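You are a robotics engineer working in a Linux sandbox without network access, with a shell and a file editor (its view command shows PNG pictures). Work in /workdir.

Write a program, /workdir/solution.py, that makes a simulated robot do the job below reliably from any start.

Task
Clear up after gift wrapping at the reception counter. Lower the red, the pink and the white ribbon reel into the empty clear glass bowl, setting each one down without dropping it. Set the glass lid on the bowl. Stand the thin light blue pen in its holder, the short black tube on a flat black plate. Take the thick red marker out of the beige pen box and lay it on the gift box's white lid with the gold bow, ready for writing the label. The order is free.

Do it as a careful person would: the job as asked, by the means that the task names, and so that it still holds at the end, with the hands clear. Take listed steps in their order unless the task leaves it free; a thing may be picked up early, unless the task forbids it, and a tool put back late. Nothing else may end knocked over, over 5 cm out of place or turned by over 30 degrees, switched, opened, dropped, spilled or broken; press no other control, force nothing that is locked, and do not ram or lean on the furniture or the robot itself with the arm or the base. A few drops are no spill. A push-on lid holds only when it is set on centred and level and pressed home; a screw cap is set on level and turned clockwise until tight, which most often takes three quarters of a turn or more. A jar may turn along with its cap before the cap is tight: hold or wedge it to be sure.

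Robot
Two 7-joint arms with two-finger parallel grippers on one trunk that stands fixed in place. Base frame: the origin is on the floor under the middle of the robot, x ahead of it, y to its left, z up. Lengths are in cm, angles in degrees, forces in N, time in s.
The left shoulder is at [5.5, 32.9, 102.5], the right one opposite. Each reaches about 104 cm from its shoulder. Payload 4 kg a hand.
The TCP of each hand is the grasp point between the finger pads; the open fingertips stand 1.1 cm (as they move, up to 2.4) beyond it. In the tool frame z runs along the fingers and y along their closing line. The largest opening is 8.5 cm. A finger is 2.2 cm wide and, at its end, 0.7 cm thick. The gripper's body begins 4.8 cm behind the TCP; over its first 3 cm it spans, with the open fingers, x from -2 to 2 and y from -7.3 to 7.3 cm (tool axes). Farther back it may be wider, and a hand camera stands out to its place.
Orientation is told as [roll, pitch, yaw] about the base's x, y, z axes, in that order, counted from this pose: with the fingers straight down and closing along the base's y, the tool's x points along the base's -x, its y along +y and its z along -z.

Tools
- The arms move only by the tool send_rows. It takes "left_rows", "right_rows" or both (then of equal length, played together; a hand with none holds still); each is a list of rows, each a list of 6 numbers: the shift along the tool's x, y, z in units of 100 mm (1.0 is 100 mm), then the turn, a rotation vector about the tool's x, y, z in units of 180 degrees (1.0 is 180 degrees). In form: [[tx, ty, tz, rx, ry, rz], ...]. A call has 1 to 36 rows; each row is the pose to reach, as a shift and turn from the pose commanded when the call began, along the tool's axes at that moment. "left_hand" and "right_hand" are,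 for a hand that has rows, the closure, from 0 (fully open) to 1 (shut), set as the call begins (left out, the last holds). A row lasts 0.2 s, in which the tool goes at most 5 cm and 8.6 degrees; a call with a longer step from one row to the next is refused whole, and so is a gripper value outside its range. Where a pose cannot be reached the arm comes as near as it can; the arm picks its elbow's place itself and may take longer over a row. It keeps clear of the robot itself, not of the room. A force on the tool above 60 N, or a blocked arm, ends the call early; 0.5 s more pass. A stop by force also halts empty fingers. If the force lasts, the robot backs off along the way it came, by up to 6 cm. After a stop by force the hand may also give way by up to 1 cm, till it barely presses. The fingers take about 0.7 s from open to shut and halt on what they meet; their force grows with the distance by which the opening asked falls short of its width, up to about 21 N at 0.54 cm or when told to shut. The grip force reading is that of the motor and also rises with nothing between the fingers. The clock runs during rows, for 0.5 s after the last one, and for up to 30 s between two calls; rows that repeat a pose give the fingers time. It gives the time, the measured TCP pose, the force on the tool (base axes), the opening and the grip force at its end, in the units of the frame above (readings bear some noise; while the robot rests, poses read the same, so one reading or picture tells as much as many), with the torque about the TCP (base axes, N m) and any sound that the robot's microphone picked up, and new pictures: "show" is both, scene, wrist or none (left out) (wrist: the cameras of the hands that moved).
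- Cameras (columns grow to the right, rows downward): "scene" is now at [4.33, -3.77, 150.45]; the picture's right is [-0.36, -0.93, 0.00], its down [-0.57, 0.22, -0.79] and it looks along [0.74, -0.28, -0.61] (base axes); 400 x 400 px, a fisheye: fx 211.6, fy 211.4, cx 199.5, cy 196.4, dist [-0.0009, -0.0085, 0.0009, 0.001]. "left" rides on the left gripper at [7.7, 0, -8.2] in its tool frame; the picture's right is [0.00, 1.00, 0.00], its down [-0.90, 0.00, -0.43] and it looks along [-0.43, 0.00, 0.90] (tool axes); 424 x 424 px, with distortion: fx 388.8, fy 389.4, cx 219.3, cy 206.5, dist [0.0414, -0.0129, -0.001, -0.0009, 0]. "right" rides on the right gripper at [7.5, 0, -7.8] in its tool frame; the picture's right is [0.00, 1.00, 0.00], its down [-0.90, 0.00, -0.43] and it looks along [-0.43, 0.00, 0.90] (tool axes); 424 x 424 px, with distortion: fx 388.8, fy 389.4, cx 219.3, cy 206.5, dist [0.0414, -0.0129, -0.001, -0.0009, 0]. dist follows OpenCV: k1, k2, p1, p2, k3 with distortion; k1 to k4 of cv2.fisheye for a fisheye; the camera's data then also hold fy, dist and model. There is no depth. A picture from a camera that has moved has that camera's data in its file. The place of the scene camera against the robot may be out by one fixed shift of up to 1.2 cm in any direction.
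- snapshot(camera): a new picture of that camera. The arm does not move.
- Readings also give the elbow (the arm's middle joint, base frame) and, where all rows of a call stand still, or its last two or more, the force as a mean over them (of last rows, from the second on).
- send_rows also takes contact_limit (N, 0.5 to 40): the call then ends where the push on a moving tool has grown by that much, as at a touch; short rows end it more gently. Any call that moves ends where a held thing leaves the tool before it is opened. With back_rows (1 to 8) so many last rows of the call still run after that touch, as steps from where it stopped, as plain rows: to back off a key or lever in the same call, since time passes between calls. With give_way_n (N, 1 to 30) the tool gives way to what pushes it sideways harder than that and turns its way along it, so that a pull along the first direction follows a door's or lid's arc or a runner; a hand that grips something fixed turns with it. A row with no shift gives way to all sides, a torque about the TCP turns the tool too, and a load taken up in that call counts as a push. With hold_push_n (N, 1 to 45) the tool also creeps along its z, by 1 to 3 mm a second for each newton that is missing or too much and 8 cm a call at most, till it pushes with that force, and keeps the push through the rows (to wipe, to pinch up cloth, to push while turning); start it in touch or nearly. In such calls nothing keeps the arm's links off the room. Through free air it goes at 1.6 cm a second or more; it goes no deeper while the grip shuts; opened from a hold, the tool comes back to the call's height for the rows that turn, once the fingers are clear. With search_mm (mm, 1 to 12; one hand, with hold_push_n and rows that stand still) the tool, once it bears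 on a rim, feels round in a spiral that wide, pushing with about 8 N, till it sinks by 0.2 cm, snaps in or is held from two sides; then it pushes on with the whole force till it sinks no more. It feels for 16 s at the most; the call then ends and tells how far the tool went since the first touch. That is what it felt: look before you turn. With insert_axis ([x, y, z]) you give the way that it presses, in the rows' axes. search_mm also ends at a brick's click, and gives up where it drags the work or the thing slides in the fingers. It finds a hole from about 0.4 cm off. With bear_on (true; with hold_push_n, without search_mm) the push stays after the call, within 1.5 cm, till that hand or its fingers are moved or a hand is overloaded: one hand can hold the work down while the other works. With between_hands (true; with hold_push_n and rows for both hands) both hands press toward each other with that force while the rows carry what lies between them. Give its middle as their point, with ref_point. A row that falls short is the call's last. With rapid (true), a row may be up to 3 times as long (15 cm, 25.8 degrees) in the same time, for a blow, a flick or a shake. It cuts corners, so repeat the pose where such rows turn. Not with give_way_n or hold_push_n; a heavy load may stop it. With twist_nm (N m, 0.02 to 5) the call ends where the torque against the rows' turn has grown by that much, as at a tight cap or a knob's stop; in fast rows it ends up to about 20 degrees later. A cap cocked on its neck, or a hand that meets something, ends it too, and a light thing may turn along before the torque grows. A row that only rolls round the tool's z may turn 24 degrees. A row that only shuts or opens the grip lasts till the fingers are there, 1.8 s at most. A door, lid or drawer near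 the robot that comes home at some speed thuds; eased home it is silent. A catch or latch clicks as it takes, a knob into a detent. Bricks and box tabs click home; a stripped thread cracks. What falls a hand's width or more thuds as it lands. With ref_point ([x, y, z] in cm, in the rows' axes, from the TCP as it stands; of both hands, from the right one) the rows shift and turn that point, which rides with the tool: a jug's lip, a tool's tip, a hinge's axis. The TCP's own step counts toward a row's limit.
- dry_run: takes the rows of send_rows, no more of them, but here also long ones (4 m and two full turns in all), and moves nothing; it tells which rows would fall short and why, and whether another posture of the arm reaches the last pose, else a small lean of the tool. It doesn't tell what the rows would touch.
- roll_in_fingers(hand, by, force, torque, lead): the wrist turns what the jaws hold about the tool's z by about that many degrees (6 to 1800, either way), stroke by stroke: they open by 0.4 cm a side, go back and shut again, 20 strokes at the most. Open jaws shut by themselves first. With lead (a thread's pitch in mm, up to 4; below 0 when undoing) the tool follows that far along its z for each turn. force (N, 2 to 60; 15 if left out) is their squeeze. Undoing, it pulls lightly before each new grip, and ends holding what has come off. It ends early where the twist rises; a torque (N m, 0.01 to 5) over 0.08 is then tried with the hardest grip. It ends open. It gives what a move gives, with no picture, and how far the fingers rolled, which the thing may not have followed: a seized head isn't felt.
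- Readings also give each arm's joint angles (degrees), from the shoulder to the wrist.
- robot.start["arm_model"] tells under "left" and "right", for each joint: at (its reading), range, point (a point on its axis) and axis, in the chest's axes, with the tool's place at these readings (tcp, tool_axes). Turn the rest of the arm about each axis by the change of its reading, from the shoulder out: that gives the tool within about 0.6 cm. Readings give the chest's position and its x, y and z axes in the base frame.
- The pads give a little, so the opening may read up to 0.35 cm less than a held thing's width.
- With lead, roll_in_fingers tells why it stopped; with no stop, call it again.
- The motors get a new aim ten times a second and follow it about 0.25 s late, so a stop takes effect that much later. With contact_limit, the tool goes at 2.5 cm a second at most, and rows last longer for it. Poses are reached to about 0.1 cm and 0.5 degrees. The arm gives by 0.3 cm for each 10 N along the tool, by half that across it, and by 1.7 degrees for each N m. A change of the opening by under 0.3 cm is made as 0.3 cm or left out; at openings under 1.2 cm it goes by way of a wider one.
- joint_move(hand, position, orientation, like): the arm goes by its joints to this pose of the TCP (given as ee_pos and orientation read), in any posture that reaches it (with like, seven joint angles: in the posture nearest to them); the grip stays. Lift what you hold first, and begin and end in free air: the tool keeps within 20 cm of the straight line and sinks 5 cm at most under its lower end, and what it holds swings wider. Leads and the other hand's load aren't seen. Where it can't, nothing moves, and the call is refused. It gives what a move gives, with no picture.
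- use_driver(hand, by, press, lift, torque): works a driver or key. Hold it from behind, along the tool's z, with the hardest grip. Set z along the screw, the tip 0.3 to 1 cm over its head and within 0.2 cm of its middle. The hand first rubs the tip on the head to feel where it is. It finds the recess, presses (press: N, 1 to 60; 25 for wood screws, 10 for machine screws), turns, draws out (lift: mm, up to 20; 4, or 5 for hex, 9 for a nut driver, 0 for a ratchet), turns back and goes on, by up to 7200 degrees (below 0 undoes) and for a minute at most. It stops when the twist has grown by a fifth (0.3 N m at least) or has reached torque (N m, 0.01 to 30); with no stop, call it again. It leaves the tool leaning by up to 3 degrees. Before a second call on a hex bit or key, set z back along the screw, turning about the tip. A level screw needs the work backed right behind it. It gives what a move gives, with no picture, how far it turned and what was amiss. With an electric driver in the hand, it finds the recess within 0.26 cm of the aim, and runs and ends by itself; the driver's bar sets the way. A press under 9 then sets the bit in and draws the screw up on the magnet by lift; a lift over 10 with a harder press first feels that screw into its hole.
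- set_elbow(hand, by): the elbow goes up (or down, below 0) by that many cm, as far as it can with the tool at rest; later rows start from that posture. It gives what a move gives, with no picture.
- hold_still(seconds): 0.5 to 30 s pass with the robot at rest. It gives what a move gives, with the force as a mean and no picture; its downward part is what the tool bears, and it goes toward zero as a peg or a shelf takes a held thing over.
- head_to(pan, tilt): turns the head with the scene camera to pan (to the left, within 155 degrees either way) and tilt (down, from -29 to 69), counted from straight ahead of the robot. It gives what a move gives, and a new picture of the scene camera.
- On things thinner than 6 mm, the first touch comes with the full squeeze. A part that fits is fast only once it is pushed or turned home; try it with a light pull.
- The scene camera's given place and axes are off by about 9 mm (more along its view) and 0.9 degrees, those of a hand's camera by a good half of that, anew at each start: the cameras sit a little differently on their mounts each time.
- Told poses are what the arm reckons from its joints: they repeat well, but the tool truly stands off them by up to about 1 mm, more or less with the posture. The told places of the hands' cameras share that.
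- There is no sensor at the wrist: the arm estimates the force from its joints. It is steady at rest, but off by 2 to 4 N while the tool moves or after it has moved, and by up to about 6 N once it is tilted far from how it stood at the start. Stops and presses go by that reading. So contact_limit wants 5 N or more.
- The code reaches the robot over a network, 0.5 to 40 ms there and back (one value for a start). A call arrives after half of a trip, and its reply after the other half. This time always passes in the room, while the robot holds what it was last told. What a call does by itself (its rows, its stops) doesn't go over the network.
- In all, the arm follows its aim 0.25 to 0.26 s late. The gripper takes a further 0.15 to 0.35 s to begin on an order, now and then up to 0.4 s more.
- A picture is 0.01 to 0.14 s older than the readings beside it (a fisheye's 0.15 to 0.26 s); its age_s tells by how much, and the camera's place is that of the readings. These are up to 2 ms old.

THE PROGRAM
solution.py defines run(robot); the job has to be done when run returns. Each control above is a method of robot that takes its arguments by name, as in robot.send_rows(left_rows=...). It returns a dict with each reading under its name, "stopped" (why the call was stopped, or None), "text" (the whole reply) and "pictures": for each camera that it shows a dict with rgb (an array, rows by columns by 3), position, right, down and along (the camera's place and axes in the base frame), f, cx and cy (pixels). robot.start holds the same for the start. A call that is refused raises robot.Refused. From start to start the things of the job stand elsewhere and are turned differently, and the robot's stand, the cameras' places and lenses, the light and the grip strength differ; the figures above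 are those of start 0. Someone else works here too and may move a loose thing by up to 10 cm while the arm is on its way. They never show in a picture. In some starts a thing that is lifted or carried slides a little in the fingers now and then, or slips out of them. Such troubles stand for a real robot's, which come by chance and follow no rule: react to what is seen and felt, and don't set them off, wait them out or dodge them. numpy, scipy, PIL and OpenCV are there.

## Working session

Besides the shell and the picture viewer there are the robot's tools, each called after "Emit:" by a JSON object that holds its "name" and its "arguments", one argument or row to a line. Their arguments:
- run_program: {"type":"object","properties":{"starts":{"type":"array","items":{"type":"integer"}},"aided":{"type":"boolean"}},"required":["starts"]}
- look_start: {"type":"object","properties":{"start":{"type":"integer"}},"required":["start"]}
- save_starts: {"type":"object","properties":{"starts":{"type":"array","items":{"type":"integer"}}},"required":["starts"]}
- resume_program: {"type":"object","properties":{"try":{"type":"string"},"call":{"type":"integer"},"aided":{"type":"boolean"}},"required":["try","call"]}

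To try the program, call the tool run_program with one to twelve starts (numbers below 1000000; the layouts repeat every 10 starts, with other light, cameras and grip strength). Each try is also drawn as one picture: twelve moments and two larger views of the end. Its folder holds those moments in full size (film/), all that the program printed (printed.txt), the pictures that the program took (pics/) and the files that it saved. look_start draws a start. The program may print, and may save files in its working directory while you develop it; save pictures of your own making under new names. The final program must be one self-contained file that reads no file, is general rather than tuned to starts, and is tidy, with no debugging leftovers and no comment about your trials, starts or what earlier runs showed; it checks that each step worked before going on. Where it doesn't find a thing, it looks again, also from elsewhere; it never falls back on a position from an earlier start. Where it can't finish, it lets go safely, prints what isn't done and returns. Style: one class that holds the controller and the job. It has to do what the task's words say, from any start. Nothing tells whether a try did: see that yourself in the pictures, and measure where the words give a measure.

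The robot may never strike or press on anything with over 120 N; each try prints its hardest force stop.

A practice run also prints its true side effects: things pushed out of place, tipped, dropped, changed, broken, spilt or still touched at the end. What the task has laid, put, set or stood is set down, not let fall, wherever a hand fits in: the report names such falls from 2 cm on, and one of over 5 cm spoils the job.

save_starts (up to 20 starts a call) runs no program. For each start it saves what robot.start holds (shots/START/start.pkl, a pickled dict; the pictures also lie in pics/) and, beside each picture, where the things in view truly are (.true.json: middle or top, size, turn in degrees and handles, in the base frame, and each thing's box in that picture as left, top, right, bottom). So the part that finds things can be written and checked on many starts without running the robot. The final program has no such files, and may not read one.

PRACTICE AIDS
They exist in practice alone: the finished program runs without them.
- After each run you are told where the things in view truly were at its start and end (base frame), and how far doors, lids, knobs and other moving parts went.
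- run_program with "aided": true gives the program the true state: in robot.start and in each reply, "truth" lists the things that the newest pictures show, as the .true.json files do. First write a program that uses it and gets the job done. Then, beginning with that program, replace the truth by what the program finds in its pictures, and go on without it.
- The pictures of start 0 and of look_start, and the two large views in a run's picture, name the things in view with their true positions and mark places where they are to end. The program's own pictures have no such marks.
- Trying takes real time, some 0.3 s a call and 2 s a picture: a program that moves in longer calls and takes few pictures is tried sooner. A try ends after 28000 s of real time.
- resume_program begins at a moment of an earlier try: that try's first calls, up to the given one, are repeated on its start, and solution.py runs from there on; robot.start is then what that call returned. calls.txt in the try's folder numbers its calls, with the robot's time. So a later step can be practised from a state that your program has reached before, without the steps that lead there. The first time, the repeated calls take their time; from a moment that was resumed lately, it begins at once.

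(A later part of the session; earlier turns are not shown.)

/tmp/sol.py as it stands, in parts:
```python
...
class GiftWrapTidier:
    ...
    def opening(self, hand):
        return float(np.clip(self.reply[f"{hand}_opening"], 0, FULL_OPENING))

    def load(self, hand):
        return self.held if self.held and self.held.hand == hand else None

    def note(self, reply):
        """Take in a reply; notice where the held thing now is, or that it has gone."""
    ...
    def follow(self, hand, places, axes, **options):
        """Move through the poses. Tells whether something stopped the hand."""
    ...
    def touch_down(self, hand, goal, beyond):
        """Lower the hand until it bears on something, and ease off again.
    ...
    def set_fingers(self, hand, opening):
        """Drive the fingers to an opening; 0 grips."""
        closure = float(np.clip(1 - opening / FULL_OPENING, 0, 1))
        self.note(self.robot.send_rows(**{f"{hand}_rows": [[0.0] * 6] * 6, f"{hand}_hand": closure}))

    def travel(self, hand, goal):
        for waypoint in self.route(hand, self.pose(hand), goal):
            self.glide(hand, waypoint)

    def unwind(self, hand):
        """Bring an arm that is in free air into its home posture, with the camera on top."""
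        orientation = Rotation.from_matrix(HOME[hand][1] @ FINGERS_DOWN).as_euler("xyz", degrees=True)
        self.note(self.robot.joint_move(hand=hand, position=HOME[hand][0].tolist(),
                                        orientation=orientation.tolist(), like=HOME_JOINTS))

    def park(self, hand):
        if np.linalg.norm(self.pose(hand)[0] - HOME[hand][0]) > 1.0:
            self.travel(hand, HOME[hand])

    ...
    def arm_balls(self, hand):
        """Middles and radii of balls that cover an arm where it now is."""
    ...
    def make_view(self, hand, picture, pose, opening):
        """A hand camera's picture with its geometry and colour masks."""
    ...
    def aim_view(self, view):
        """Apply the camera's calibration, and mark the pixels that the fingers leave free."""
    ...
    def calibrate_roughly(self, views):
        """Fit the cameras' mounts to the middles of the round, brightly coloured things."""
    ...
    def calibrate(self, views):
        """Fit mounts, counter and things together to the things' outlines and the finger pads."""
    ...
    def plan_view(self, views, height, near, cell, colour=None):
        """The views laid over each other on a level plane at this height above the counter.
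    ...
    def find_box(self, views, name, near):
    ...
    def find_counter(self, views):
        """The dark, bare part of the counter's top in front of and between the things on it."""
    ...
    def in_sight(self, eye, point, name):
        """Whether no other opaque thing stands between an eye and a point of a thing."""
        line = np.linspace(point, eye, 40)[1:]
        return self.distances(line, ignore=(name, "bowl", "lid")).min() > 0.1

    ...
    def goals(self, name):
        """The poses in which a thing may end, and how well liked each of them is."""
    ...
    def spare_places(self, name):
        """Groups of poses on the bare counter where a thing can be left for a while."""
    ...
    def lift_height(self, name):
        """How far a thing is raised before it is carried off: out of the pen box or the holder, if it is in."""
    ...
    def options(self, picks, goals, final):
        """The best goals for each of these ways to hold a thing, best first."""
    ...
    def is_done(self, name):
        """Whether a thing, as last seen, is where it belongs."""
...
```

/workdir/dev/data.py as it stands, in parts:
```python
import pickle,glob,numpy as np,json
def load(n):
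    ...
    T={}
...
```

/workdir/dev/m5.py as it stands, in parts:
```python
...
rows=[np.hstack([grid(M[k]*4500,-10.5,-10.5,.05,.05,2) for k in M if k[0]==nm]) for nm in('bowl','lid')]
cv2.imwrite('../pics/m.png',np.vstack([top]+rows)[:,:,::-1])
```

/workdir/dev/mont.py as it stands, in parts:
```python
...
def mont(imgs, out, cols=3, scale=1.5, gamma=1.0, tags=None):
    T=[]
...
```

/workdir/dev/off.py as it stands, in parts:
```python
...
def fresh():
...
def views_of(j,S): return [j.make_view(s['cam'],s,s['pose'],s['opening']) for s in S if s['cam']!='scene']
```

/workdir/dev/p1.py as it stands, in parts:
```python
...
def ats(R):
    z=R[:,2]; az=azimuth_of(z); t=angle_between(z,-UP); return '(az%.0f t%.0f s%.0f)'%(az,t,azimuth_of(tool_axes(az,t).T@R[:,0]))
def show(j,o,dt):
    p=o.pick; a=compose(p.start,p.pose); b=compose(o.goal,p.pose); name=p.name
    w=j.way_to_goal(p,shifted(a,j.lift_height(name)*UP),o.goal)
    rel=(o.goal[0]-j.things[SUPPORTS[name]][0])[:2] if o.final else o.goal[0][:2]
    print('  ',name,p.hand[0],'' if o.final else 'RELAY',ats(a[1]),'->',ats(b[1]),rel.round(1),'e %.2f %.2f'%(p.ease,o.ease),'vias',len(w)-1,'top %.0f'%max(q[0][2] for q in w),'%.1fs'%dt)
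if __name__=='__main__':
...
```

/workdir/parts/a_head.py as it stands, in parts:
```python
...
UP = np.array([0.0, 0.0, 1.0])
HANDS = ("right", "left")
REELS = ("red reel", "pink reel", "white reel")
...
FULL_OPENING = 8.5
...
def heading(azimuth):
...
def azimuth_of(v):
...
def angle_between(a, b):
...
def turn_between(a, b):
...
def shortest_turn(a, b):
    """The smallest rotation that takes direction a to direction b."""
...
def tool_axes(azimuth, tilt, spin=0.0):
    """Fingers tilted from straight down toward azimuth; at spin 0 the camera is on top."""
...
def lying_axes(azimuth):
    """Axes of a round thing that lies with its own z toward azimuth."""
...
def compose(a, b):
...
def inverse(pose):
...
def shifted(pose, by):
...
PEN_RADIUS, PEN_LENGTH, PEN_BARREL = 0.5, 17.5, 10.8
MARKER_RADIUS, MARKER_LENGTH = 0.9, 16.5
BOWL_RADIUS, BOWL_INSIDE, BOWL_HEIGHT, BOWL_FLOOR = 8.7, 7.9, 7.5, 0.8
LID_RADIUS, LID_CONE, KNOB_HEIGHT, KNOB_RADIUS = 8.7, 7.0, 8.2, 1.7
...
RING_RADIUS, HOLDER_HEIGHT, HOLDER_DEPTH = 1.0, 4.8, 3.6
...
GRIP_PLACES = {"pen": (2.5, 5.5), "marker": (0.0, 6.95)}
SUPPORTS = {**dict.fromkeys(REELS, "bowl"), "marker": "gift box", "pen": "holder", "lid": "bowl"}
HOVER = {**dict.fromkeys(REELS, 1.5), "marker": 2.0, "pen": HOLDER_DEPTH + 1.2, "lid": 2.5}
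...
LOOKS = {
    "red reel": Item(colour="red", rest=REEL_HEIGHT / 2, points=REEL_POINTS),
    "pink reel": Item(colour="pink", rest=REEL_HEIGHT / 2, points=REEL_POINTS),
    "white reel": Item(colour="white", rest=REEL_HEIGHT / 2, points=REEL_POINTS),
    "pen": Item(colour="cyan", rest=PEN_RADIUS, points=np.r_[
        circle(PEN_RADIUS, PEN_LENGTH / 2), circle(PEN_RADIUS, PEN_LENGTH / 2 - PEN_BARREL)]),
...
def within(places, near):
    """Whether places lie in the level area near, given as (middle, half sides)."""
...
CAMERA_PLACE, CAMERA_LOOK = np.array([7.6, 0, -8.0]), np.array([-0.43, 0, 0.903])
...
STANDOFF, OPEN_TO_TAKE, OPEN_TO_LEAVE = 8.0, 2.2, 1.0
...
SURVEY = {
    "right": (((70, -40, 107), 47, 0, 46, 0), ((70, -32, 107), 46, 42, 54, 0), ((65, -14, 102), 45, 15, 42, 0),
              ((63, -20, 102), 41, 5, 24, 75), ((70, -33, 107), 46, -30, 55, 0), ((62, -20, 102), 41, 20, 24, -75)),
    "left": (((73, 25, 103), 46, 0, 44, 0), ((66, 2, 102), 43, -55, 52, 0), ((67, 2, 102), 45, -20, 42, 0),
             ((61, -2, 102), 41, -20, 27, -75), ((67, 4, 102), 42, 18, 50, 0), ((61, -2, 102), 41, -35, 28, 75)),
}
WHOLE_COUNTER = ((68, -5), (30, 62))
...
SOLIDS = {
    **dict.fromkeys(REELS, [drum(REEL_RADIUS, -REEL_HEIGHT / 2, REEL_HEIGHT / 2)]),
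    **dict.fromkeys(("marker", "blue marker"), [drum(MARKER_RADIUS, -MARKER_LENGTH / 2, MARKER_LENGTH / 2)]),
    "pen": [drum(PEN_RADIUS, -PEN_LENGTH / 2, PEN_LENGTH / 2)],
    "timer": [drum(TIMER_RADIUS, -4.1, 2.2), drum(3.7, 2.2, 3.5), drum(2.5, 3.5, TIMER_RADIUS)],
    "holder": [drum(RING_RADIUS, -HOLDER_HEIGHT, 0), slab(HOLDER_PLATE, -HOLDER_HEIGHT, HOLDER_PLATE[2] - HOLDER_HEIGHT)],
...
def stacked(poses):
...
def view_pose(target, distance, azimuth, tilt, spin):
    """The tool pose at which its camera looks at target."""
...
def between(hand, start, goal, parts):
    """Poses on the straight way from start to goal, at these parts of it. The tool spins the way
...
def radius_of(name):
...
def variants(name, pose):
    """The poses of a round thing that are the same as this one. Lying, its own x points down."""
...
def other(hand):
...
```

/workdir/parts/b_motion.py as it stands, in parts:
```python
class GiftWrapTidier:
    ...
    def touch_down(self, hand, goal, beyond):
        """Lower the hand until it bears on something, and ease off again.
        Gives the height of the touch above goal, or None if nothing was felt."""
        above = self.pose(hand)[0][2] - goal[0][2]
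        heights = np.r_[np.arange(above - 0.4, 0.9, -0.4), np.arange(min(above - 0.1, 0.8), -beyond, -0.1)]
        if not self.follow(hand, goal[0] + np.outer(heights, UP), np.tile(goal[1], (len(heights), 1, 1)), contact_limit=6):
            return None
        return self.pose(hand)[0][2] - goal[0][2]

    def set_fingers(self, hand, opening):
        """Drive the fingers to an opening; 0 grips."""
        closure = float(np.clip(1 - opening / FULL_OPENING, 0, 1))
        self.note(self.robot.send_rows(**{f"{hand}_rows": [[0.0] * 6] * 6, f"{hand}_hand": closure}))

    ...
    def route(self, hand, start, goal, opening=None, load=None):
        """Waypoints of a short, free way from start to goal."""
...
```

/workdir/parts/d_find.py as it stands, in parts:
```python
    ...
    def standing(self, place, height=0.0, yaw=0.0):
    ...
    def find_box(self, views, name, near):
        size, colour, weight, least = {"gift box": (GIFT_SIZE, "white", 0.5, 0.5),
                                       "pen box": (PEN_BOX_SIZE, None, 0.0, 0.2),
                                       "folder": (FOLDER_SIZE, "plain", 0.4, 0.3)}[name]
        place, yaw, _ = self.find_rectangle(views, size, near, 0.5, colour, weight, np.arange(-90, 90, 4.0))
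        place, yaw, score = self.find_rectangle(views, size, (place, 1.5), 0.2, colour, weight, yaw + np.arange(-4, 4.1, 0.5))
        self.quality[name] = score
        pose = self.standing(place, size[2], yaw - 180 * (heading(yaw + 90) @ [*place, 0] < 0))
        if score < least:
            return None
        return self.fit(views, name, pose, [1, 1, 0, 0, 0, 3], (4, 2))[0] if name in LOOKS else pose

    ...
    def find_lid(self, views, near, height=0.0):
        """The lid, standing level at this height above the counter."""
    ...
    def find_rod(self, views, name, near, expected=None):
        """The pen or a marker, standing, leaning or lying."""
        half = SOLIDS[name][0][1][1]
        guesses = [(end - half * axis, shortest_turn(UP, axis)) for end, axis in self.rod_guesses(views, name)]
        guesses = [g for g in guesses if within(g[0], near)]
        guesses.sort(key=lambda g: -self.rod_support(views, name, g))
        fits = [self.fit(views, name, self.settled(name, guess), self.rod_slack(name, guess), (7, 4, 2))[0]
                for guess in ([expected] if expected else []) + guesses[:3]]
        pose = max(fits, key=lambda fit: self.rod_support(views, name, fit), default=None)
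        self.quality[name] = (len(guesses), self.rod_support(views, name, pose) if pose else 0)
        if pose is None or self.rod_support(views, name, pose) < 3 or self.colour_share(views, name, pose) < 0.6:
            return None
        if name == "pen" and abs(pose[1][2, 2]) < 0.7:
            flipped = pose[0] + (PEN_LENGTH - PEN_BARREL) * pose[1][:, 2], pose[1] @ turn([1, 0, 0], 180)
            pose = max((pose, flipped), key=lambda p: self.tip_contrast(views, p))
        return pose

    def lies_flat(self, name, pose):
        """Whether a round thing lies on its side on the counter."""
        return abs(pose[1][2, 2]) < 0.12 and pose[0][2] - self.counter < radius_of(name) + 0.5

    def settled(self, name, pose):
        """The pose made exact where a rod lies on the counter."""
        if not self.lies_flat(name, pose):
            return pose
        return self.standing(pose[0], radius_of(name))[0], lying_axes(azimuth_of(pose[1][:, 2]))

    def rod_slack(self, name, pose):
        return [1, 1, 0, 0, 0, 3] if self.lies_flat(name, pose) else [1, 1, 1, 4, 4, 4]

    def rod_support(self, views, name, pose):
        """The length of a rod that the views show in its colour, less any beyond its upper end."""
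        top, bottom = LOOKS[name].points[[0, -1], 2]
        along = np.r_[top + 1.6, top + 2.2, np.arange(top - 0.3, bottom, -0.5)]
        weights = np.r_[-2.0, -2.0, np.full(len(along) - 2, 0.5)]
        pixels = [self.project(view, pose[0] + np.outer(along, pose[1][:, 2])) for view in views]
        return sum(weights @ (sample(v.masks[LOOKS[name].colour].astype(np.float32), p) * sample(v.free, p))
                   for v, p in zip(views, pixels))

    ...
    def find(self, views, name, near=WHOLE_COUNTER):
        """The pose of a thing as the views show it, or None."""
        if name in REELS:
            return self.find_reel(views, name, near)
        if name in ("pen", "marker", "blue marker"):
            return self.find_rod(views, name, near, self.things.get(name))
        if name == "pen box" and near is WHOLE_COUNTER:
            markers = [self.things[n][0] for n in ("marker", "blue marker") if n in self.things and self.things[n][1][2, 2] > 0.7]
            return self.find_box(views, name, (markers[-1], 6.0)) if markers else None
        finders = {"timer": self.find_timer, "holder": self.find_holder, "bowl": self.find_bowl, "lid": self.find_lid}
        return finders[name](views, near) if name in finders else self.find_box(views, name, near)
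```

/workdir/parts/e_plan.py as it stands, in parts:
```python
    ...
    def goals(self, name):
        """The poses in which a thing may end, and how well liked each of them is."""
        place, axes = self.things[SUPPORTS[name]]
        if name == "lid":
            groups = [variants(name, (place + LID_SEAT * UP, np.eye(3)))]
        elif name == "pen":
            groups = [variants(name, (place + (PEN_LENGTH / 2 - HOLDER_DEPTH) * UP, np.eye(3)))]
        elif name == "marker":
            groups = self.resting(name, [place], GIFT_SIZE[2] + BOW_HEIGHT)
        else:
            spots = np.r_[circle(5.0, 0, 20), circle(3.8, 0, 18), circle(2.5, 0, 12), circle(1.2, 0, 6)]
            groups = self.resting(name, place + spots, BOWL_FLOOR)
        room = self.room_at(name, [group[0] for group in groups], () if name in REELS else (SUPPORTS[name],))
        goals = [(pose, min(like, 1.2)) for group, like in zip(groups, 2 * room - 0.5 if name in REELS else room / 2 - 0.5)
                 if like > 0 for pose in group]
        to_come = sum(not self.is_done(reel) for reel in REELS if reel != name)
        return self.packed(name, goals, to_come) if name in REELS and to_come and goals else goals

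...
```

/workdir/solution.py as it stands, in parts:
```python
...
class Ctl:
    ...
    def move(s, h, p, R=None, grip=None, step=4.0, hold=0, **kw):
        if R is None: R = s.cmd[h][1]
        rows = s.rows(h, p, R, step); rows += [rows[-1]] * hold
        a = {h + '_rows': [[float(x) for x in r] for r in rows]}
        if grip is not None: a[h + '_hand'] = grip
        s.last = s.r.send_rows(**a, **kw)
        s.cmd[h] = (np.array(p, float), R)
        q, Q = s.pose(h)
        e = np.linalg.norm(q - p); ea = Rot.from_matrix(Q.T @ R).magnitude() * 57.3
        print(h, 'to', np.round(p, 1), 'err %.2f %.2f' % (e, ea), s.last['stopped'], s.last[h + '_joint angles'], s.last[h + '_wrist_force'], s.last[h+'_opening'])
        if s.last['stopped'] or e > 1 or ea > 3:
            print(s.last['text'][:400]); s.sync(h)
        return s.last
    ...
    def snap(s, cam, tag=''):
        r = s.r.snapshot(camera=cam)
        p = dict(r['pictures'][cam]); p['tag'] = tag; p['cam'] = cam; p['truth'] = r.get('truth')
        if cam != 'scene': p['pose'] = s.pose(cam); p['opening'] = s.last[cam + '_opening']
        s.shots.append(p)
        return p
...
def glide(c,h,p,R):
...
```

```bash
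cd /workdir; cat > parts/f_job.py <<'E'
    # ---------------------------------------------------------------- looking

    def look(self, hand):
        self.note(self.robot.snapshot(camera=hand))
        return self.make_view(hand, self.reply["pictures"][hand], self.pose(hand), self.opening(hand))

    def update(self, views, name, near=WHOLE_COUNTER):
        """Take over a thing's pose if the views show it. Tells whether they do."""
        pose = self.find(views, name, near)
        if pose is not None:
            self.things[name] = pose
        return pose is not None

    def survey_views(self, shift=(0, 0, 0)):
        views = []
        for hand in HANDS:
            self.park(other(hand))
            self.set_fingers(hand, FULL_OPENING)
            for target, *angles in SURVEY[hand]:
                pose = view_pose(np.add(target, shift), *angles)
                if self.ease(hand, *stacked([pose]), FULL_OPENING)[0] > 0:
                    self.travel(hand, pose)
                    views.append(self.look(hand))
            self.park(hand)
        return views

    def survey(self):
        """Look over the whole counter, calibrate the cameras and find everything on it."""
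        views = []
        for shift in SURVEY_SHIFTS:
            views += self.survey_views(shift)
            if not self.calibrate_roughly(views):
                continue
            for name in ("timer", "gift box", "marker", "blue marker", "pen box", "holder", "pen", *REELS):
                self.update(views, name)
            self.calibrate(views)
            for name in ("bowl", "lid", "folder"):
                self.update(views, name)
            self.find_counter(views)
            if all(name in self.things for name in SOLIDS):
                return
        if self.counter_edges is None:
            raise RuntimeError("the things on the counter were not found")

    def search(self, name):
        """Look over the whole counter for a thing that is not where it was."""
        self.things.pop(name, None)
        views = []
        for shift in SURVEY_SHIFTS:
            views += self.survey_views(shift)
            if self.update(views, name):
                return
        raise RuntimeError(f"the {name} is nowhere to be seen")

    def viewpoints(self, hand, target, name, distances, count=2):
        """Poses, near to the hand, from which its camera sees a place from different sides."""
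        poses = [view_pose(target, *choice) for choice in product(distances, range(-120, 121, 15), (20, 35, 50, 65, 80), (0, -75, 75))]
        ease = self.ease(hand, *stacked(poses), self.opening(hand), 3.0, load=self.load(hand))
        poses = [pose for pose, e in zip(poses, ease) if e > 0.5 and pose[0][2] > self.counter + 14]
        middles, radii = self.arm_balls(other(hand))
        found, last = [], self.pose(hand)
        for _ in range(count):
            def cost(pose):
                sight = target - pose[0] - pose[1] @ CAMERA_PLACE
                alike = max([50 - angle_between(sight, seen) for _, seen in found] + [0])
                return 0.2 * np.linalg.norm(pose[0] - last[0]) + 0.05 * turn_between(pose[1], last[1]) + np.linalg.norm(sight) + alike

            for pose in sorted(poses, key=cost):
                eye = pose[0] + pose[1] @ CAMERA_PLACE
                if self.in_sight(eye, target, name) and np.all(cdist(np.linspace(target, eye, 20)[5:], middles) > radii):
                    found.append((pose, target - eye))
                    last = pose
                    break
        return [pose for pose, _ in found]

    def observe(self, hand, target, name, distances=(32, 38, 44), count=2):
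        """Pictures of a place from different sides."""
        views = []
        for pose in self.viewpoints(hand, target, name, distances, count):
            self.travel(hand, pose)
            views.append(self.look(hand))
        return views

    def inspect(self, hand, name):
        """Look again, with a free hand, at a thing where it was last known to be."""
        place = self.things[name][0]
        self.set_fingers(hand, FULL_OPENING)
        return self.update(self.observe(hand, self.landmark(name), name), name, (place, 13))

    def landmark(self, name):
        """The point of a thing at which to look."""
        place, axes = self.things[name]
        return place + axes[:, 2] * {"marker": 7.0, "pen": 1.0, "bowl": 5.0, "lid": 3.0}.get(name, 0.0)

    def has_moved(self, views, name, tolerance=1.2):
        """Find a thing again close to where it was; tells whether it has moved."""
        before = self.things[name]
        if not self.update(views, name, (before[0], 2.0)):
            return True
        return np.linalg.norm(self.things[name][0] - before[0]) > tolerance

    # ---------------------------------------------------------------- handling things

    def pick_up(self, pick):
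        """Take a thing as planned, after a close look at it. Tells whether it still was there."""
        name, hand = pick.name, pick.hand
        self.park(other(hand))
        self.set_fingers(hand, FULL_OPENING)
        tool = compose(pick.start, pick.pose)
        self.travel(hand, shifted(tool, -(STANDOFF + 4) * tool[1][:, 2]))
        return True

E
cat > dev/tail.py <<'E'


import pickle, time, traceback
def rr(x, n=1): return np.round(np.asarray(x, float), n).tolist()
class Spy:
    """logs every call (dev only)"""
    def __init__(s, robot):
        s.r = robot; s.start = robot.start; s.Refused = robot.Refused; s.f = open('log.txt', 'w'); s.n = 0; s.truth = {}; s.t0 = time.time()
    def log(s, *a): print(*a, file=s.f, flush=True)
    def __getattr__(s, k):
        def call(**kw):
            r = getattr(s.r, k)(**kw); s.n += 1
            h = kw.get('hand') or kw.get('camera') or ('left' if 'left_rows' in kw else 'right')
            o = {a: (len(b) if isinstance(b, list) else b) for a, b in kw.items()}
            if k != 'snapshot' and h + '_ee_pos' in r:
                s.log(s.n, '%.0f' % r['time'], k, o, r[h + '_ee_pos'], 'F', r[h + '_wrist_force'], 'op', r[h + '_opening'], 'j', rr(r[h + '_joint angles'], 0), r['stopped'] or '')
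                if r['stopped'] or 'hear' in r['text'] or 'sound' in r['text']: s.log('   TEXT', r['text'][:300].replace('\n', ' | '))
            else: s.log(s.n, k, o)
            return r
        return call
class Debug(GiftWrapTidier):
    shots = None
    def log(s, *a): s.robot.log(*a)
    def look(s, hand):
        v = super().look(hand)
        if s.shots is None: s.shots = []
        p = dict(s.reply['pictures'][hand]); p.update(cam=hand, pose=v.tool, opening=v.opening, truth=s.reply.get('truth'), tag=s.robot.n,
            things=dict(s.things), mount=dict(s.mount), counter=s.counter, held=s.held and dict(vars(s.held)))
        s.shots.append(p); s.log('   shot', len(s.shots) - 1)
        return v
    def find(s, views, name, near=WHOLE_COUNTER):
        p = super().find(views, name, near)
        s.log('   find', name, len(views), None if p is None else (rr(p[0], 2), rr(p[1][:, 2], 2)), rr(np.ravel(s.quality.get(name, 0)), 2))
        return p
    def plan(s, name):
        t = time.time(); o = super().plan(name)
        def ats(R):
            z = R[:, 2]; az = azimuth_of(z); t = angle_between(z, -UP); return '(az%.0f t%.0f s%.0f)' % (az, t, azimuth_of(tool_axes(az, t).T @ R[:, 0]))
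        p = o.pick
        s.log('PLAN', name, p.hand, 'final' if o.final else 'RELAY', ats(compose(p.start, p.pose)[1]), '->', ats(compose(o.goal, p.pose)[1]), rr(o.goal[0]), 'e %.2f %.2f' % (p.ease, o.ease), '%.0fs' % (time.time() - t))
        return o
    def save(s):
        pickle.dump(s.shots, open('sv.pkl', 'wb')); s.log('END real %.0fs sim %.0fs calls %d shots %d' % (time.time() - s.robot.t0, s.reply['time'], s.robot.n, len(s.shots or [])))
E
cat > dev/probe1.py <<'E'
def run(robot):
    j = Debug(Spy(robot))
    try:
        for h in HANDS: j.unwind(h)
        j.survey()
        def truth(h, nm):
            j.look(h); return [t for t in j.reply['truth'] if t['name'] == nm]
        h = 'right'; B = j.things['bowl'][0].copy(); j.log('counter', j.counter)
        j.set_fingers(h, 4.6); j.log('op 4.6 ->', j.opening(h)); j.set_fingers(h, 2.0); j.log('op 2 ->', j.opening(h)); j.set_fingers(h, 0); j.log('op 0 ->', j.opening(h))
        R = tool_axes(20, 12)
        def tipat(p): return (np.asarray(p) + UP * 1.1 * np.sin(np.radians(12)) - 2.46 * R[:, 2], R)
        # counter
        j.travel(h, tipat([54, -17.5, 106])); j.log('counter touch', j.touch_down(h, tipat([54, -17.5, 100]), 1.0)); j.glide(h, tipat([54, -17.5, 106]))
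        j.travel(h, tipat(B + [-1, 0, 4]))
        for r in (0, 3.5, 5.5):
            p = B + r * heading(20); p[2] = 100
            j.glide(h, tipat(p + 4 * UP)); j.log('floor', r, j.touch_down(h, tipat(p), 0.5)); j.glide(h, tipat(p + 4 * UP))
        # wall: the closed fingers' far corner goes out to radius 9
        b = np.array(truth(h, 'crystal bowl')[0]['centre']) if truth(h, 'crystal bowl') else B
        j.log('bowl', b)
        for z in (1.6, 4.0, 6.5):
            c = np.array([b[0], b[1], 100 + z])
            j.glide(h, tipat(c + 3 * heading(20)))
            goal = tipat(c + (8.6 - 1.08) * heading(20))
            stop = j.follow(h, *between(h, j.pose(h), goal, np.linspace(0, 1, 30)[1:]), contact_limit=15)
            j.log('wall', z, stop, 'corner radius', (j.pose(h)[0] + 2.46 * R[:, 2] - c) @ heading(20) + 1.08)
            j.glide(h, tipat(c + 2 * heading(20)))
            j.travel('left', view_pose((66, -8, 102), 48, -55, 52, 0))
            b = np.array(truth('left', 'crystal bowl')[0]['centre']); j.log('bowl', b)
        j.park('left')
        G = j.things['gift box'][0]; R = tool_axes(-10, 12)
        for r in (0, 2, 4, -2, -4, 5.5):
            p = G + r * heading(-85); p[2] = 108
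            j.travel(h, tipat(p + 2.5 * UP)); j.log('bow', r, j.touch_down(h, tipat(p), 3.2)); j.glide(h, tipat(p + 2.5 * UP))
    except Exception:
        j.log(traceback.format_exc())
    j.save()
E
sed -i 's/^WHOLE_COUNTER = .*/SURVEY_SHIFTS = ((0, 0, 0), (4, -9, 3), (2, 9, 3))\n&/' parts/a_head.py
cat > build.sh <<'E'
#!/bin/bash
# build.sh: final file; build.sh X: with the debug tail and dev/X.py
cd /workdir
if [ -z "$1" ]; then cat parts/[a-z]*.py > solution.py; else cat parts/[a-y]*.py dev/tail.py dev/$1.py > solution.py; fi
python3 -m py_compile solution.py
E
chmod +x build.sh; ./build.sh probe1
```

```text
(no output)
```

Emit:
{"name": "run_program", "arguments": {
  "starts": [20],
  "aided": true
}}

```text
start 20: the program ran to its end; ended at 145 s after 61 calls; force stops 0; side effects: none; picture: runs/006_start20/film.png
truly, at the start (base frame, cm): ribbon spool middle [54.5, -13.0, 101.3], turned -90.0 degrees; crystal bowl middle [67.0, -11.6, 103.8], turned -90.0 degrees; ribbon spool middle [56.0, -22.0, 101.3], turned -90.0 degrees; ribbon spool middle [70.9, 23.8, 101.3], turned 5.0 degrees; crystal lid middle [73.0, 9.0, 105.0], turned -90.0 degrees; desk pen middle [58.0, -4.8, 100.5], turned 0.0 degrees; penstand top [73.3, -26.2, 101.2], turned -134.0 degrees; gift box lid middle [63.5, -46.4, 105.7], turned -85.0 degrees; ball timer top middle [59.0, -31.2, 105.8], turned to 0.0 degrees (shut 0.0, open 330.0); red ball timer middle [59.0, -31.2, 102.0], turned -90.0 degrees; magazine middle [78.0, 40.5, 109.0], turned -15.0 degrees; appointment folder middle [79.0, 40.5, 110.2], turned -16.0 degrees; magazine middle [79.0, 42.5, 108.3], turned -24.0 degrees; magazine middle [80.0, 44.5, 107.6], turned -15.0 degrees
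truly, at the end (base frame, cm): ribbon spool middle [54.5, -13.0, 101.3], turned -90.0 degrees; crystal bowl middle [67.6, -11.3, 103.8], turned -90.0 degrees; ribbon spool middle [56.0, -22.0, 101.3], turned -90.0 degrees; ribbon spool middle [70.9, 23.8, 101.3], turned 5.0 degrees; crystal lid middle [73.0, 9.0, 105.0], turned -90.0 degrees; desk pen middle [58.0, -4.8, 100.5], turned 0.0 degrees; gift box lid middle [63.5, -46.4, 105.7], turned -85.0 degrees; ball timer top middle [59.0, -31.2, 105.8], turned to 0.0 degrees (shut 0.0, open 330.0); marker pen middle [78.0, -34.8, 108.9], turned -90.0 degrees; red ball timer middle [59.0, -31.2, 102.0], turned -90.0 degrees; booking monitor middle [101.0, -6.5, 98.5], turned 90.0 degrees; pen box middle [78.0, -39.3, 106.7], turned -90.0 degrees; long emery board middle [82.6, -38.8, 113.7], turned -90.0 degrees; long emery board middle [82.0, -43.3, 110.7], turned -90.0 degrees; chocolate gift box middle [63.5, -46.4, 102.5], turned -85.0 degrees
truly, parts that move: ball timer top turns from 0 (shut) to 330 (open) degrees: 0 at the start, 0 to 0 on the way, 0 at the end
```

```bash
cd /workdir; grep -v -E '^[0-9]+ (snapshot|[0-9]+ send_rows.*\] $)|shot [0-9]' runs/006_start20/log.txt | cut -c1-330
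```

```text
1 8 joint_move {'hand': 'right', 'position': 3, 'orientation': 3, 'like': 7} [42.0, -41.94, 132.02] F [0.3, 1.4, -2.6] op 8.53 j [16.0, -14.0, 21.0, 76.0, 8.0, 82.0, -3.0] 
2 17 joint_move {'hand': 'left', 'position': 3, 'orientation': 3, 'like': 7} [42.01, 42.03, 132.03] F [0.0, 1.0, -0.8] op 8.53 j [14.0, -14.0, 20.0, 77.0, 6.0, 82.0, -2.0] 
   find timer 12 ([59.05, -31.11, 104.02], [0.0, 0.0, 1.0]) [0.0]
   find gift box 12 ([63.52, -46.22, 105.5], [0.0, 0.0, 1.0]) [1.0]
   find marker 12 ([75.38, -37.2, 108.53], [0.02, 0.01, 1.0]) [6.0, 19.91]
   find blue marker 12 ([78.05, -34.68, 109.03], [-0.01, 0.0, 1.0]) [7.0, 17.94]
   find pen box 12 ([78.01, -39.13, 113.7], [0.0, 0.0, 1.0]) [0.48]
   find holder 12 ([73.22, -26.07, 105.0], [0.0, 0.0, 1.0]) [1.56, 0.99]
   find pen 12 ([57.89, -4.88, 100.7], [-0.0, 1.0, -0.0]) [23.0, 85.5]
   find red reel 12 ([54.44, -12.97, 101.5], [0.0, 0.0, 1.0]) [0.92]
   find pink reel 12 ([55.99, -21.96, 101.5], [0.0, 0.0, 1.0]) [1.07]
   find white reel 12 ([70.76, 23.64, 101.5], [0.0, 0.0, 1.0]) [1.07]
   find bowl 12 ([66.6, -11.77, 100.15], [0.0, 0.0, 1.0]) [0.4]
   find lid 12 ([72.68, 8.97, 100.15], [0.0, 0.0, 1.0]) [0.24, 0.33]
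   find folder 12 ([75.47, 36.78, 111.15], [0.0, 0.0, 1.0]) [0.32]
counter 100.14936296840031
op 4.6 -> 4.64
op 2 -> 2.04
op 0 -> 0.0
35 94 send_rows {'right_rows': 30, 'contact_limit': 6} [53.53, -17.65, 102.61] F [-1.1, -1.1, 0.8] op 0.0 j [14.0, 19.0, -5.0, 89.0, 2.0, 60.0, 1.0] stopped in row 26 (right hand): the force on the tool changed by as much as was asked; the commanded pose now lies on the row's line, as far along as the tool got
   TEXT time: 93.7 | left_ee_pos: [42.12, 41.98, 131.92] | left_orientation: [-0.3, 34.8, -170.3] | left_wrist_force: [1.5, 1.0, -0.4] | left_moment: [0.0, 0.1, 0.07] | left_opening: 8.53 | left_gripper_force: 0.1 | left_joint angles: [17.5, -14.1, 21.6, 76.7, 8.2, 81.6, -3.4] | left_elbow: [-3.41, 36.59, 143.41] | right_ee_
counter touch -0.024945957704701982
40 104 send_rows {'right_rows': 20, 'contact_limit': 6} [66.08, -11.93, 103.11] F [-0.4, 0.0, 0.8] op 0.0 j [17.0, 38.0, -5.0, 56.0, 3.0, 74.0, -1.0] stopped in row 17 (right hand): the force on the tool changed by as much as was asked; the commanded pose now lies on the row's line, as far along as the tool got
   TEXT time: 103.5 | left_ee_pos: [42.12, 41.98, 131.92] | left_orientation: [-0.3, 34.8, -170.3] | left_wrist_force: [1.0, 0.5, -0.3] | left_moment: [0.08, 0.11, 0.06] | left_opening: 8.53 | left_gripper_force: 0.2 | left_joint angles: [17.5, -14.1, 21.6, 76.7, 8.1, 81.6, -3.4] | left_elbow: [-3.4, 36.61, 143.4] | right_ee
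floor 0 0.475054042295298
43 110 send_rows {'right_rows': 20, 'contact_limit': 6} [69.45, -10.68, 103.11] F [-0.4, 0.4, 0.5] op 0.0 j [18.0, 44.0, -4.0, 44.0, 3.0, 79.0, -0.0] stopped in row 17 (right hand): the force on the tool changed by as much as was asked; the commanded pose now lies on the row's line, as far along as the tool got
   TEXT time: 109.7 | left_ee_pos: [42.12, 41.98, 131.92] | left_orientation: [-0.3, 34.8, -170.3] | left_wrist_force: [0.9, 0.6, -0.4] | left_moment: [0.07, 0.06, 0.07] | left_opening: 8.53 | left_gripper_force: 0.0 | left_joint angles: [17.5, -14.1, 21.6, 76.7, 8.1, 81.6, -3.4] | left_elbow: [-3.4, 36.61, 143.4] | right_ee
floor 3.5 0.475054042295298
46 116 send_rows {'right_rows': 20, 'contact_limit': 6} [71.29, -10.09, 103.12] F [-1.7, -0.6, 1.3] op 0.0 j [18.0, 48.0, -4.0, 37.0, 3.0, 83.0, -0.0] stopped in row 17 (right hand): the force on the tool changed by as much as was asked; the commanded pose now lies on the row's line, as far along as the tool got
   TEXT time: 115.8 | left_ee_pos: [42.12, 41.98, 131.92] | left_orientation: [-0.3, 34.8, -170.3] | left_wrist_force: [0.1, 1.2, -0.3] | left_moment: [-0.03, -0.03, 0.01] | left_opening: 8.53 | left_gripper_force: 0.0 | left_joint angles: [17.5, -14.1, 21.6, 76.7, 8.1, 81.6, -3.4] | left_elbow: [-3.4, 36.61, 143.4] | right_
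floor 5.5 0.48505404229530313
bowl [ 67.  -11.6 103.8]
wall 1.6 False corner radius 8.606612830556248
bowl [ 67.6 -11.3 103.8]
wall 4.0 False corner radius 7.9854830008768705
bowl [ 67.6 -11.3 103.8]
Traceback (most recent call last):
  File "solution.py", line 1470, in run
    stop = j.follow(h, *between(h, j.pose(h), goal, np.linspace(0, 1, 30)[1:]), contact_limit=15)
  File "solution.py", line 466, in follow
    raise RuntimeError(f"the {hand} arm fell short of its way")
RuntimeError: the right arm fell short of its way

END real 261s sim 145s calls 61 shots 16
```

```bash
cd /workdir; sed -i 's/BOWL_FLOOR = 8.7, 7.9, 7.5, 0.8/BOWL_FLOOR = 8.7, 7.9, 7.5, 0.5/' parts/a_head.py; cd dev; cat > t3.py <<'E'
from off import *
S=pickle.load(open('../runs/006_start20/sv.pkl','rb'))[:12]
j=fresh(); V=views_of(j,S); j.mount=pickle.load(open('../runs/006_start20/sv.pkl','rb'))[12]['mount']; j.calibrated=True
for v in V: j.aim_view(v)
p=j.plan_view(V,11,((72,30),(30,30)),0.25,'plain')
ims=[np.uint8(np.abs(p.edges)*255)[::-1,::-1],np.uint8(p.share*255)[::-1,::-1],np.uint8(p.seen*40)[::-1,::-1],S[6]['rgb'],S[10]['rgb'],S[8]['rgb']]
mont(ims,'../pics/m.png',3,1.0)
print(j.find(V,'folder'),j.quality)
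print(j.find_box(V,'folder',((79,40.5),1)),j.quality)
E
python3 t3.py
```

```text
(array([ 78.56,  40.43, 111.  ]), array([[ 0.96,  0.27,  0.  ],
       [-0.27,  0.96,  0.  ],
       [ 0.  ,  0.  ,  1.  ]])) {'folder': np.float32(0.42705196)}
(array([ 78.56,  40.42, 111.  ]), array([[ 0.96,  0.27,  0.  ],
       [-0.27,  0.96,  0.  ],
       [ 0.  ,  0.  ,  1.  ]])) {'folder': np.float32(0.4263037)}
```

View /workdir/pics/m.png

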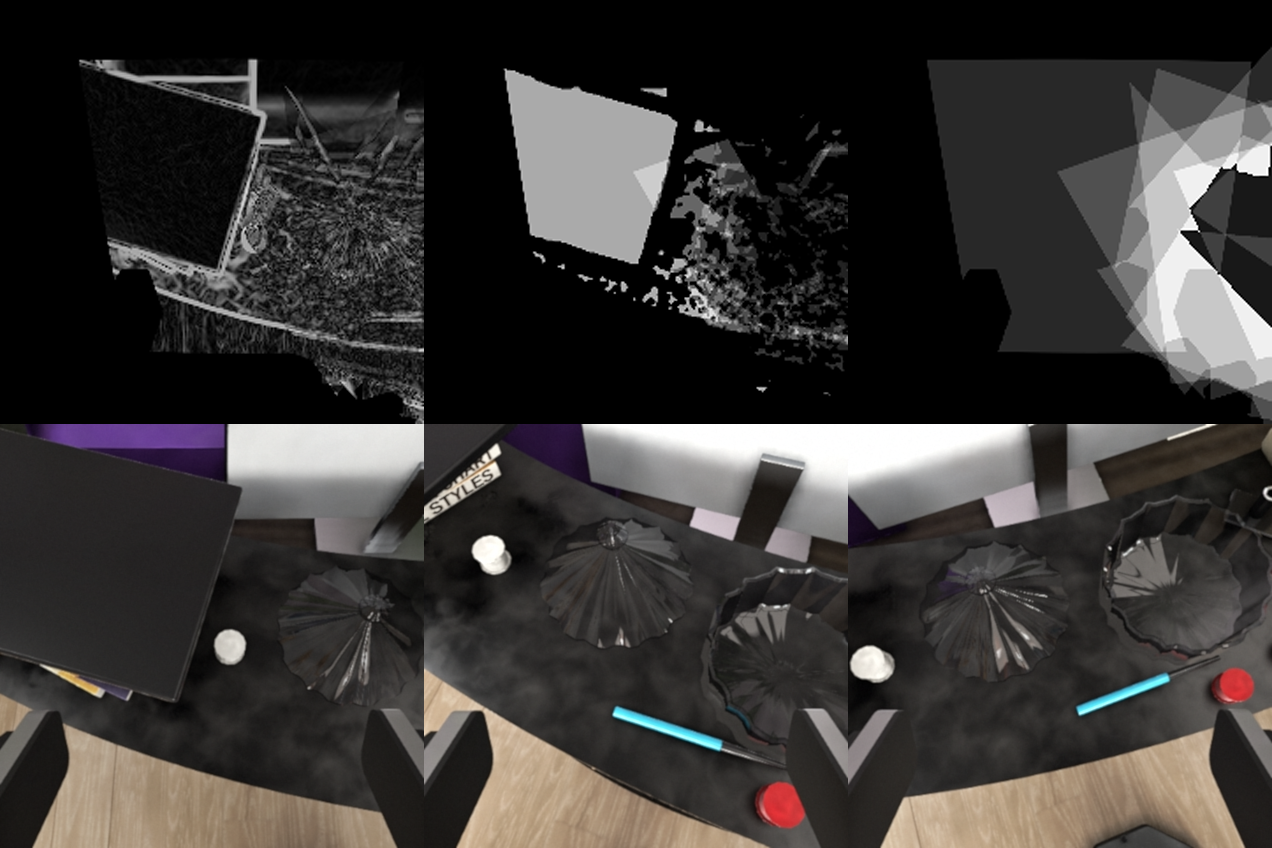

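```bash
cd /workdir; python3 - <<'E'
s=open('parts/a_head.py').read()
s=s.replace('''"left": (((73, 25, 103), 46, 0, 44, 0), ((66, 2, 102), 43, -55, 52, 0), ((67, 2, 102), 45, -20, 42, 0),
             ((61, -2, 102), 41, -20, 27, -75), ((67, 4, 102), 42, 18, 50, 0), ((61, -2, 102), 41, -35, 28, 75)),''',
'''"left": (((76, 35, 106), 52, 10, 48, 0), ((73, 23, 103), 46, 0, 44, 0), ((66, 2, 102), 43, -55, 52, 0),
             ((67, 2, 102), 45, -20, 42, 0), ((61, -2, 102), 41, -20, 27, -75), ((68, 7, 102), 42, 20, 50, 0),
             ((61, -2, 102), 41, -35, 28, 75)),''')
open('parts/a_head.py','w').write(s)
s=open('parts/d_find.py').read()
s=s.replace("np.arange(-90, 90, 4.0))","np.arange(-90, 90, 2.5))").replace("yaw + np.arange(-4, 4.1, 0.5))","yaw + np.arange(-3, 3.1, 0.5))")
a=s.index("    def lies_flat"); b=s.index("    def rod_support")
s=s[:a]+'''    def lies_flat(self, name, pose):
        """Whether a round thing lies on its side on the counter."""
        return abs(pose[1][2, 2]) < 0.12 and pose[0][2] - self.counter < radius_of(name) + 0.5

    def fit_rod(self, views, name, pose):
        """Fit a rod from a guess; one that lies on the counter or stands upright stays exactly so."""
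        slack = [1, 1, 1, 4, 4, 0]
        if self.lies_flat(name, pose):
            pose, slack = (self.standing(pose[0], radius_of(name))[0], lying_axes(azimuth_of(pose[1][:, 2]))), [1, 1, 0, 0, 0, 3]
        elif name != "pen" and pose[1][2, 2] > 0.997 and abs(pose[0][2] - self.counter - LOOKS[name].rest) < 0.7:
            pose, slack = self.standing(pose[0] + 6 * pose[1][:, 2], LOOKS[name].rest), [1, 1, 0.05, 0, 0, 0]
        elif pose[1][2, 2] < 0.7:
            slack = [1, 1, 1, 4, 4, 4]
        return self.fit(views, name, pose, slack, (9, 4, 2))[0]

'''+s[b:]
s=s.replace('''        fits = [self.fit(views, name, self.settled(name, guess), self.rod_slack(name, guess), (7, 4, 2))[0]
                for guess in ([expected] if expected else []) + guesses[:3]]
        pose = max(fits, key=lambda fit: self.rod_support(views, name, fit), default=None)
''','''        fits = [self.fit_rod(views, name, guess) for guess in guesses[:3]]
        pose = max(fits, key=lambda fit: self.rod_support(views, name, fit), default=None)
        if expected and within(expected[0], near):
            kept = self.fit_rod(views, name, expected)
            if pose is None or self.rod_support(views, name, kept) > 0.85 * self.rod_support(views, name, pose):
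                pose = kept
''')
s=s.replace("self.rod_support(views, name, pose) < 3 or","self.rod_support(views, name, pose) < 2 or")
s=s.replace('''        finders = {"timer": self.find_timer, "holder": self.find_holder, "bowl": self.find_bowl, "lid": self.find_lid}
''','''        if name == "lid":
            return self.find_lid(views, near, self.things["lid"][0][2] - self.counter if "lid" in self.things else 0.0)
        finders = {"timer": self.find_timer, "holder": self.find_holder, "bowl": self.find_bowl}
''')
open('parts/d_find.py','w').write(s)
s=open('parts/b_motion.py').read()
s=s.replace("[[0.0] * 6] * 6","[[0.0] * 6] * 3")
s=s.replace("Lower the hand until it bears on something, and ease off again.","Lower the hand until it bears on something.")
open('parts/b_motion.py','w').write(s)
s=open('parts/f_job.py').read()
a=s.index("    def pick_up")
s=s[:a]+'''    def pick_up(self, pick):
        """Take a thing as planned, after a close look. Tells whether it was still there."""
        name, hand = pick.name, pick.hand
        self.park(other(hand))
        self.set_fingers(hand, pick.width + OPEN_TO_TAKE)
        tool = compose(pick.start, pick.pose)
        self.travel(hand, backed(tool, STANDOFF))
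        if self.has_moved([self.look(hand)], name):
            self.find_again(hand, name)
            return False
        start = min(variants(name, self.things[name]), key=lambda pose: turn_between(pose[1], pick.start[1]))
        tool, rise = compose(start, pick.pose), self.lift_height(name)
        self.glide(hand, backed(tool, STANDOFF / 2), GUARD)
        if name in GRIP_PLACES and self.lies_flat(name, start):
            self.glide(hand, shifted(tool, 1.2 * UP), GUARD)
            touch = self.touch_down(hand, tool, 0.8)
            if touch is None or touch > 0.4:
                raise RuntimeError(f"the counter was not felt beside the {name}")
            self.glide(hand, shifted(self.pose(hand), 0.17 * UP))
        else:
            self.glide(hand, tool, GUARD)
        self.set_fingers(hand, 0)
        if abs(self.opening(hand) - pick.width) > 0.2 + 0.2 * pick.width:
            self.set_fingers(hand, pick.width + OPEN_TO_TAKE)
            self.glide(hand, backed(self.pose(hand), STANDOFF), GUARD)
            self.find_again(hand, name)
            return False
        self.held = pick
        self.glide(hand, shifted(self.pose(hand), rise * UP))
        return True

    def find_again(self, hand, name):
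        if not self.inspect(hand, name):
            self.search(name)

    def carry(self, option):
        """Bring the held thing over its goal, checking on the way that the goal is still there."""
        held, support = self.held, SUPPORTS[self.held.name]
        for _ in range(4):
            tool = compose(option.goal, held.pose)
            if held.name not in ("pen", "lid"):
                self.travel(held.hand, gate_of(tool))
                if option.final and self.has_moved([self.look(held.hand)], support, 0.7):
                    option = self.replan(support)
                    continue
            *way, hover = self.route(held.hand, self.pose(held.hand), shifted(tool, HOVER[held.name] * UP))
            for waypoint in way:
                self.glide(held.hand, waypoint)
            self.glide(held.hand, hover, None if held.name in ("pen", "lid") else GUARD)
            return option
        raise RuntimeError(f"the {support} does not stay in its place")

    def replan(self, support):
        """Find a support again with the free hand, and choose a new goal for the held thing."""
        helper = other(self.held.hand)
        found = self.inspect(helper, support)
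        self.park(helper)
        if not found:
            del self.things[support]
        return self.deliverable(self.options([self.held], self.goals(self.held.name) if found else [], True)) or self.spare_option()

    def spare_option(self):
        """A bare place on the counter for the held thing."""
        poses = [(pose, 1.0) for group in self.spare_places(self.held.name) for pose in group]
        option = self.deliverable(self.options([self.held], poses, False))
        if not option:
            raise RuntimeError(f"there is no place to put the {self.held.name}")
        return option

    def aim_pen(self, goal):
        """With the free hand's camera, bring the held pen upright over the holder's mouth."""
        held, helper = self.held, other(self.held.hand)
        self.set_fingers(helper, FULL_OPENING)
        for _ in range(4):
            views = self.observe(helper, self.things["holder"][0] + 6 * UP, "pen", (27, 32, 38))
            if len(views) < 2 or not self.update(views, "holder", (self.things["holder"][0], 1.5)):
                raise RuntimeError("the holder is not under the pen")
            ring = self.fit(views, "holder", self.things["holder"], [1, 1, 0.2, 0, 0, 0], (2, 2))[0][0]
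            pen = self.find_rod(views, "pen", (self.things["pen"][0], 4.0), self.things["pen"])
            if pen is None:
                raise RuntimeError("the pen is not seen in the fingers")
            pen = pen[0], shortest_turn(self.things["pen"][1][:, 2], pen[1][:, 2]) @ self.things["pen"][1]
            held.pose = compose(inverse(pen), self.pose(held.hand))
            goal = ring + (PEN_LENGTH / 2 - HOLDER_DEPTH) * UP, shortest_turn(pen[1][:, 2], UP) @ pen[1]
            miss = np.linalg.norm((pen[0] - PEN_LENGTH / 2 * pen[1][:, 2] - ring)[:2])
            self.quality["aim"] = (miss, angle_between(pen[1][:, 2], UP))
            self.glide(held.hand, shifted(compose(goal, held.pose), HOVER["pen"] * UP), GUARD)
            if miss < 0.12 and angle_between(pen[1][:, 2], UP) < 2.0:
                return goal
        raise RuntimeError("the pen does not stay over the holder")

    def put_down(self, option):
        """Carry the held thing to its goal, lower it until it bears, let go and look at it."""
        name, hand = self.held.name, self.held.hand
        option = self.carry(option)
        goal = self.aim_pen(option.goal) if option.final and name == "pen" else option.goal
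        touch = self.touch_down(hand, compose(goal, self.held.pose), 1.5)
        if touch is None or touch > 1.0:
            self.glide(hand, shifted(compose(goal, self.held.pose), HOVER[name] * UP))
            raise RuntimeError(f"the {name} did not come to rest as it should")
        width, self.held = self.held.width, None
        self.set_fingers(hand, width + OPEN_TO_LEAVE)
        self.things[name] = goal
        self.glide(hand, backed(self.pose(hand), STANDOFF), GUARD)
        self.park(other(hand))
        if name not in REELS or self.has_moved([self.look(hand)], name):
            self.find_again(hand, name)

    # ---------------------------------------------------------------- the job

    def bring(self, name):
        """Bring a thing to where it belongs, in as many goes as it takes."""
        for _ in range(GOES):
            try:
                for needed in (SUPPORTS[name], name):
                    if needed not in self.things:
                        self.search(needed)
                if self.is_done(name):
                    return
                option = self.plan(name)
                if self.pick_up(option.pick):
                    self.put_down(option)
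            except (RuntimeError, self.robot.Refused) as problem:
                print(f"{name}: {problem}")
                raise

    def tidy(self):
        for hand in HANDS:
            self.unwind(hand)
        self.survey()
        for name in SUPPORTS:
            self.bring(name)
        for hand in HANDS:
            self.park(hand)
        print("Not done:", [name for name in SUPPORTS if not self.is_done(name)])

E
open('parts/f_job.py','w').write(s.rstrip('E\n')+'\n') if 0 else None
E
echo
```

```text
  File "<stdin>", line 50
    s=s[:a]+'''    def pick_up(self, pick):
            ^
SyntaxError: unterminated triple-quoted string literal (detected at line 185)
bash: syntax error near unexpected token `'parts/f_job.py','w''
bash: `open('parts/f_job.py','w').write(s.rstrip('E\n')+'\n') if 0 else None'
```

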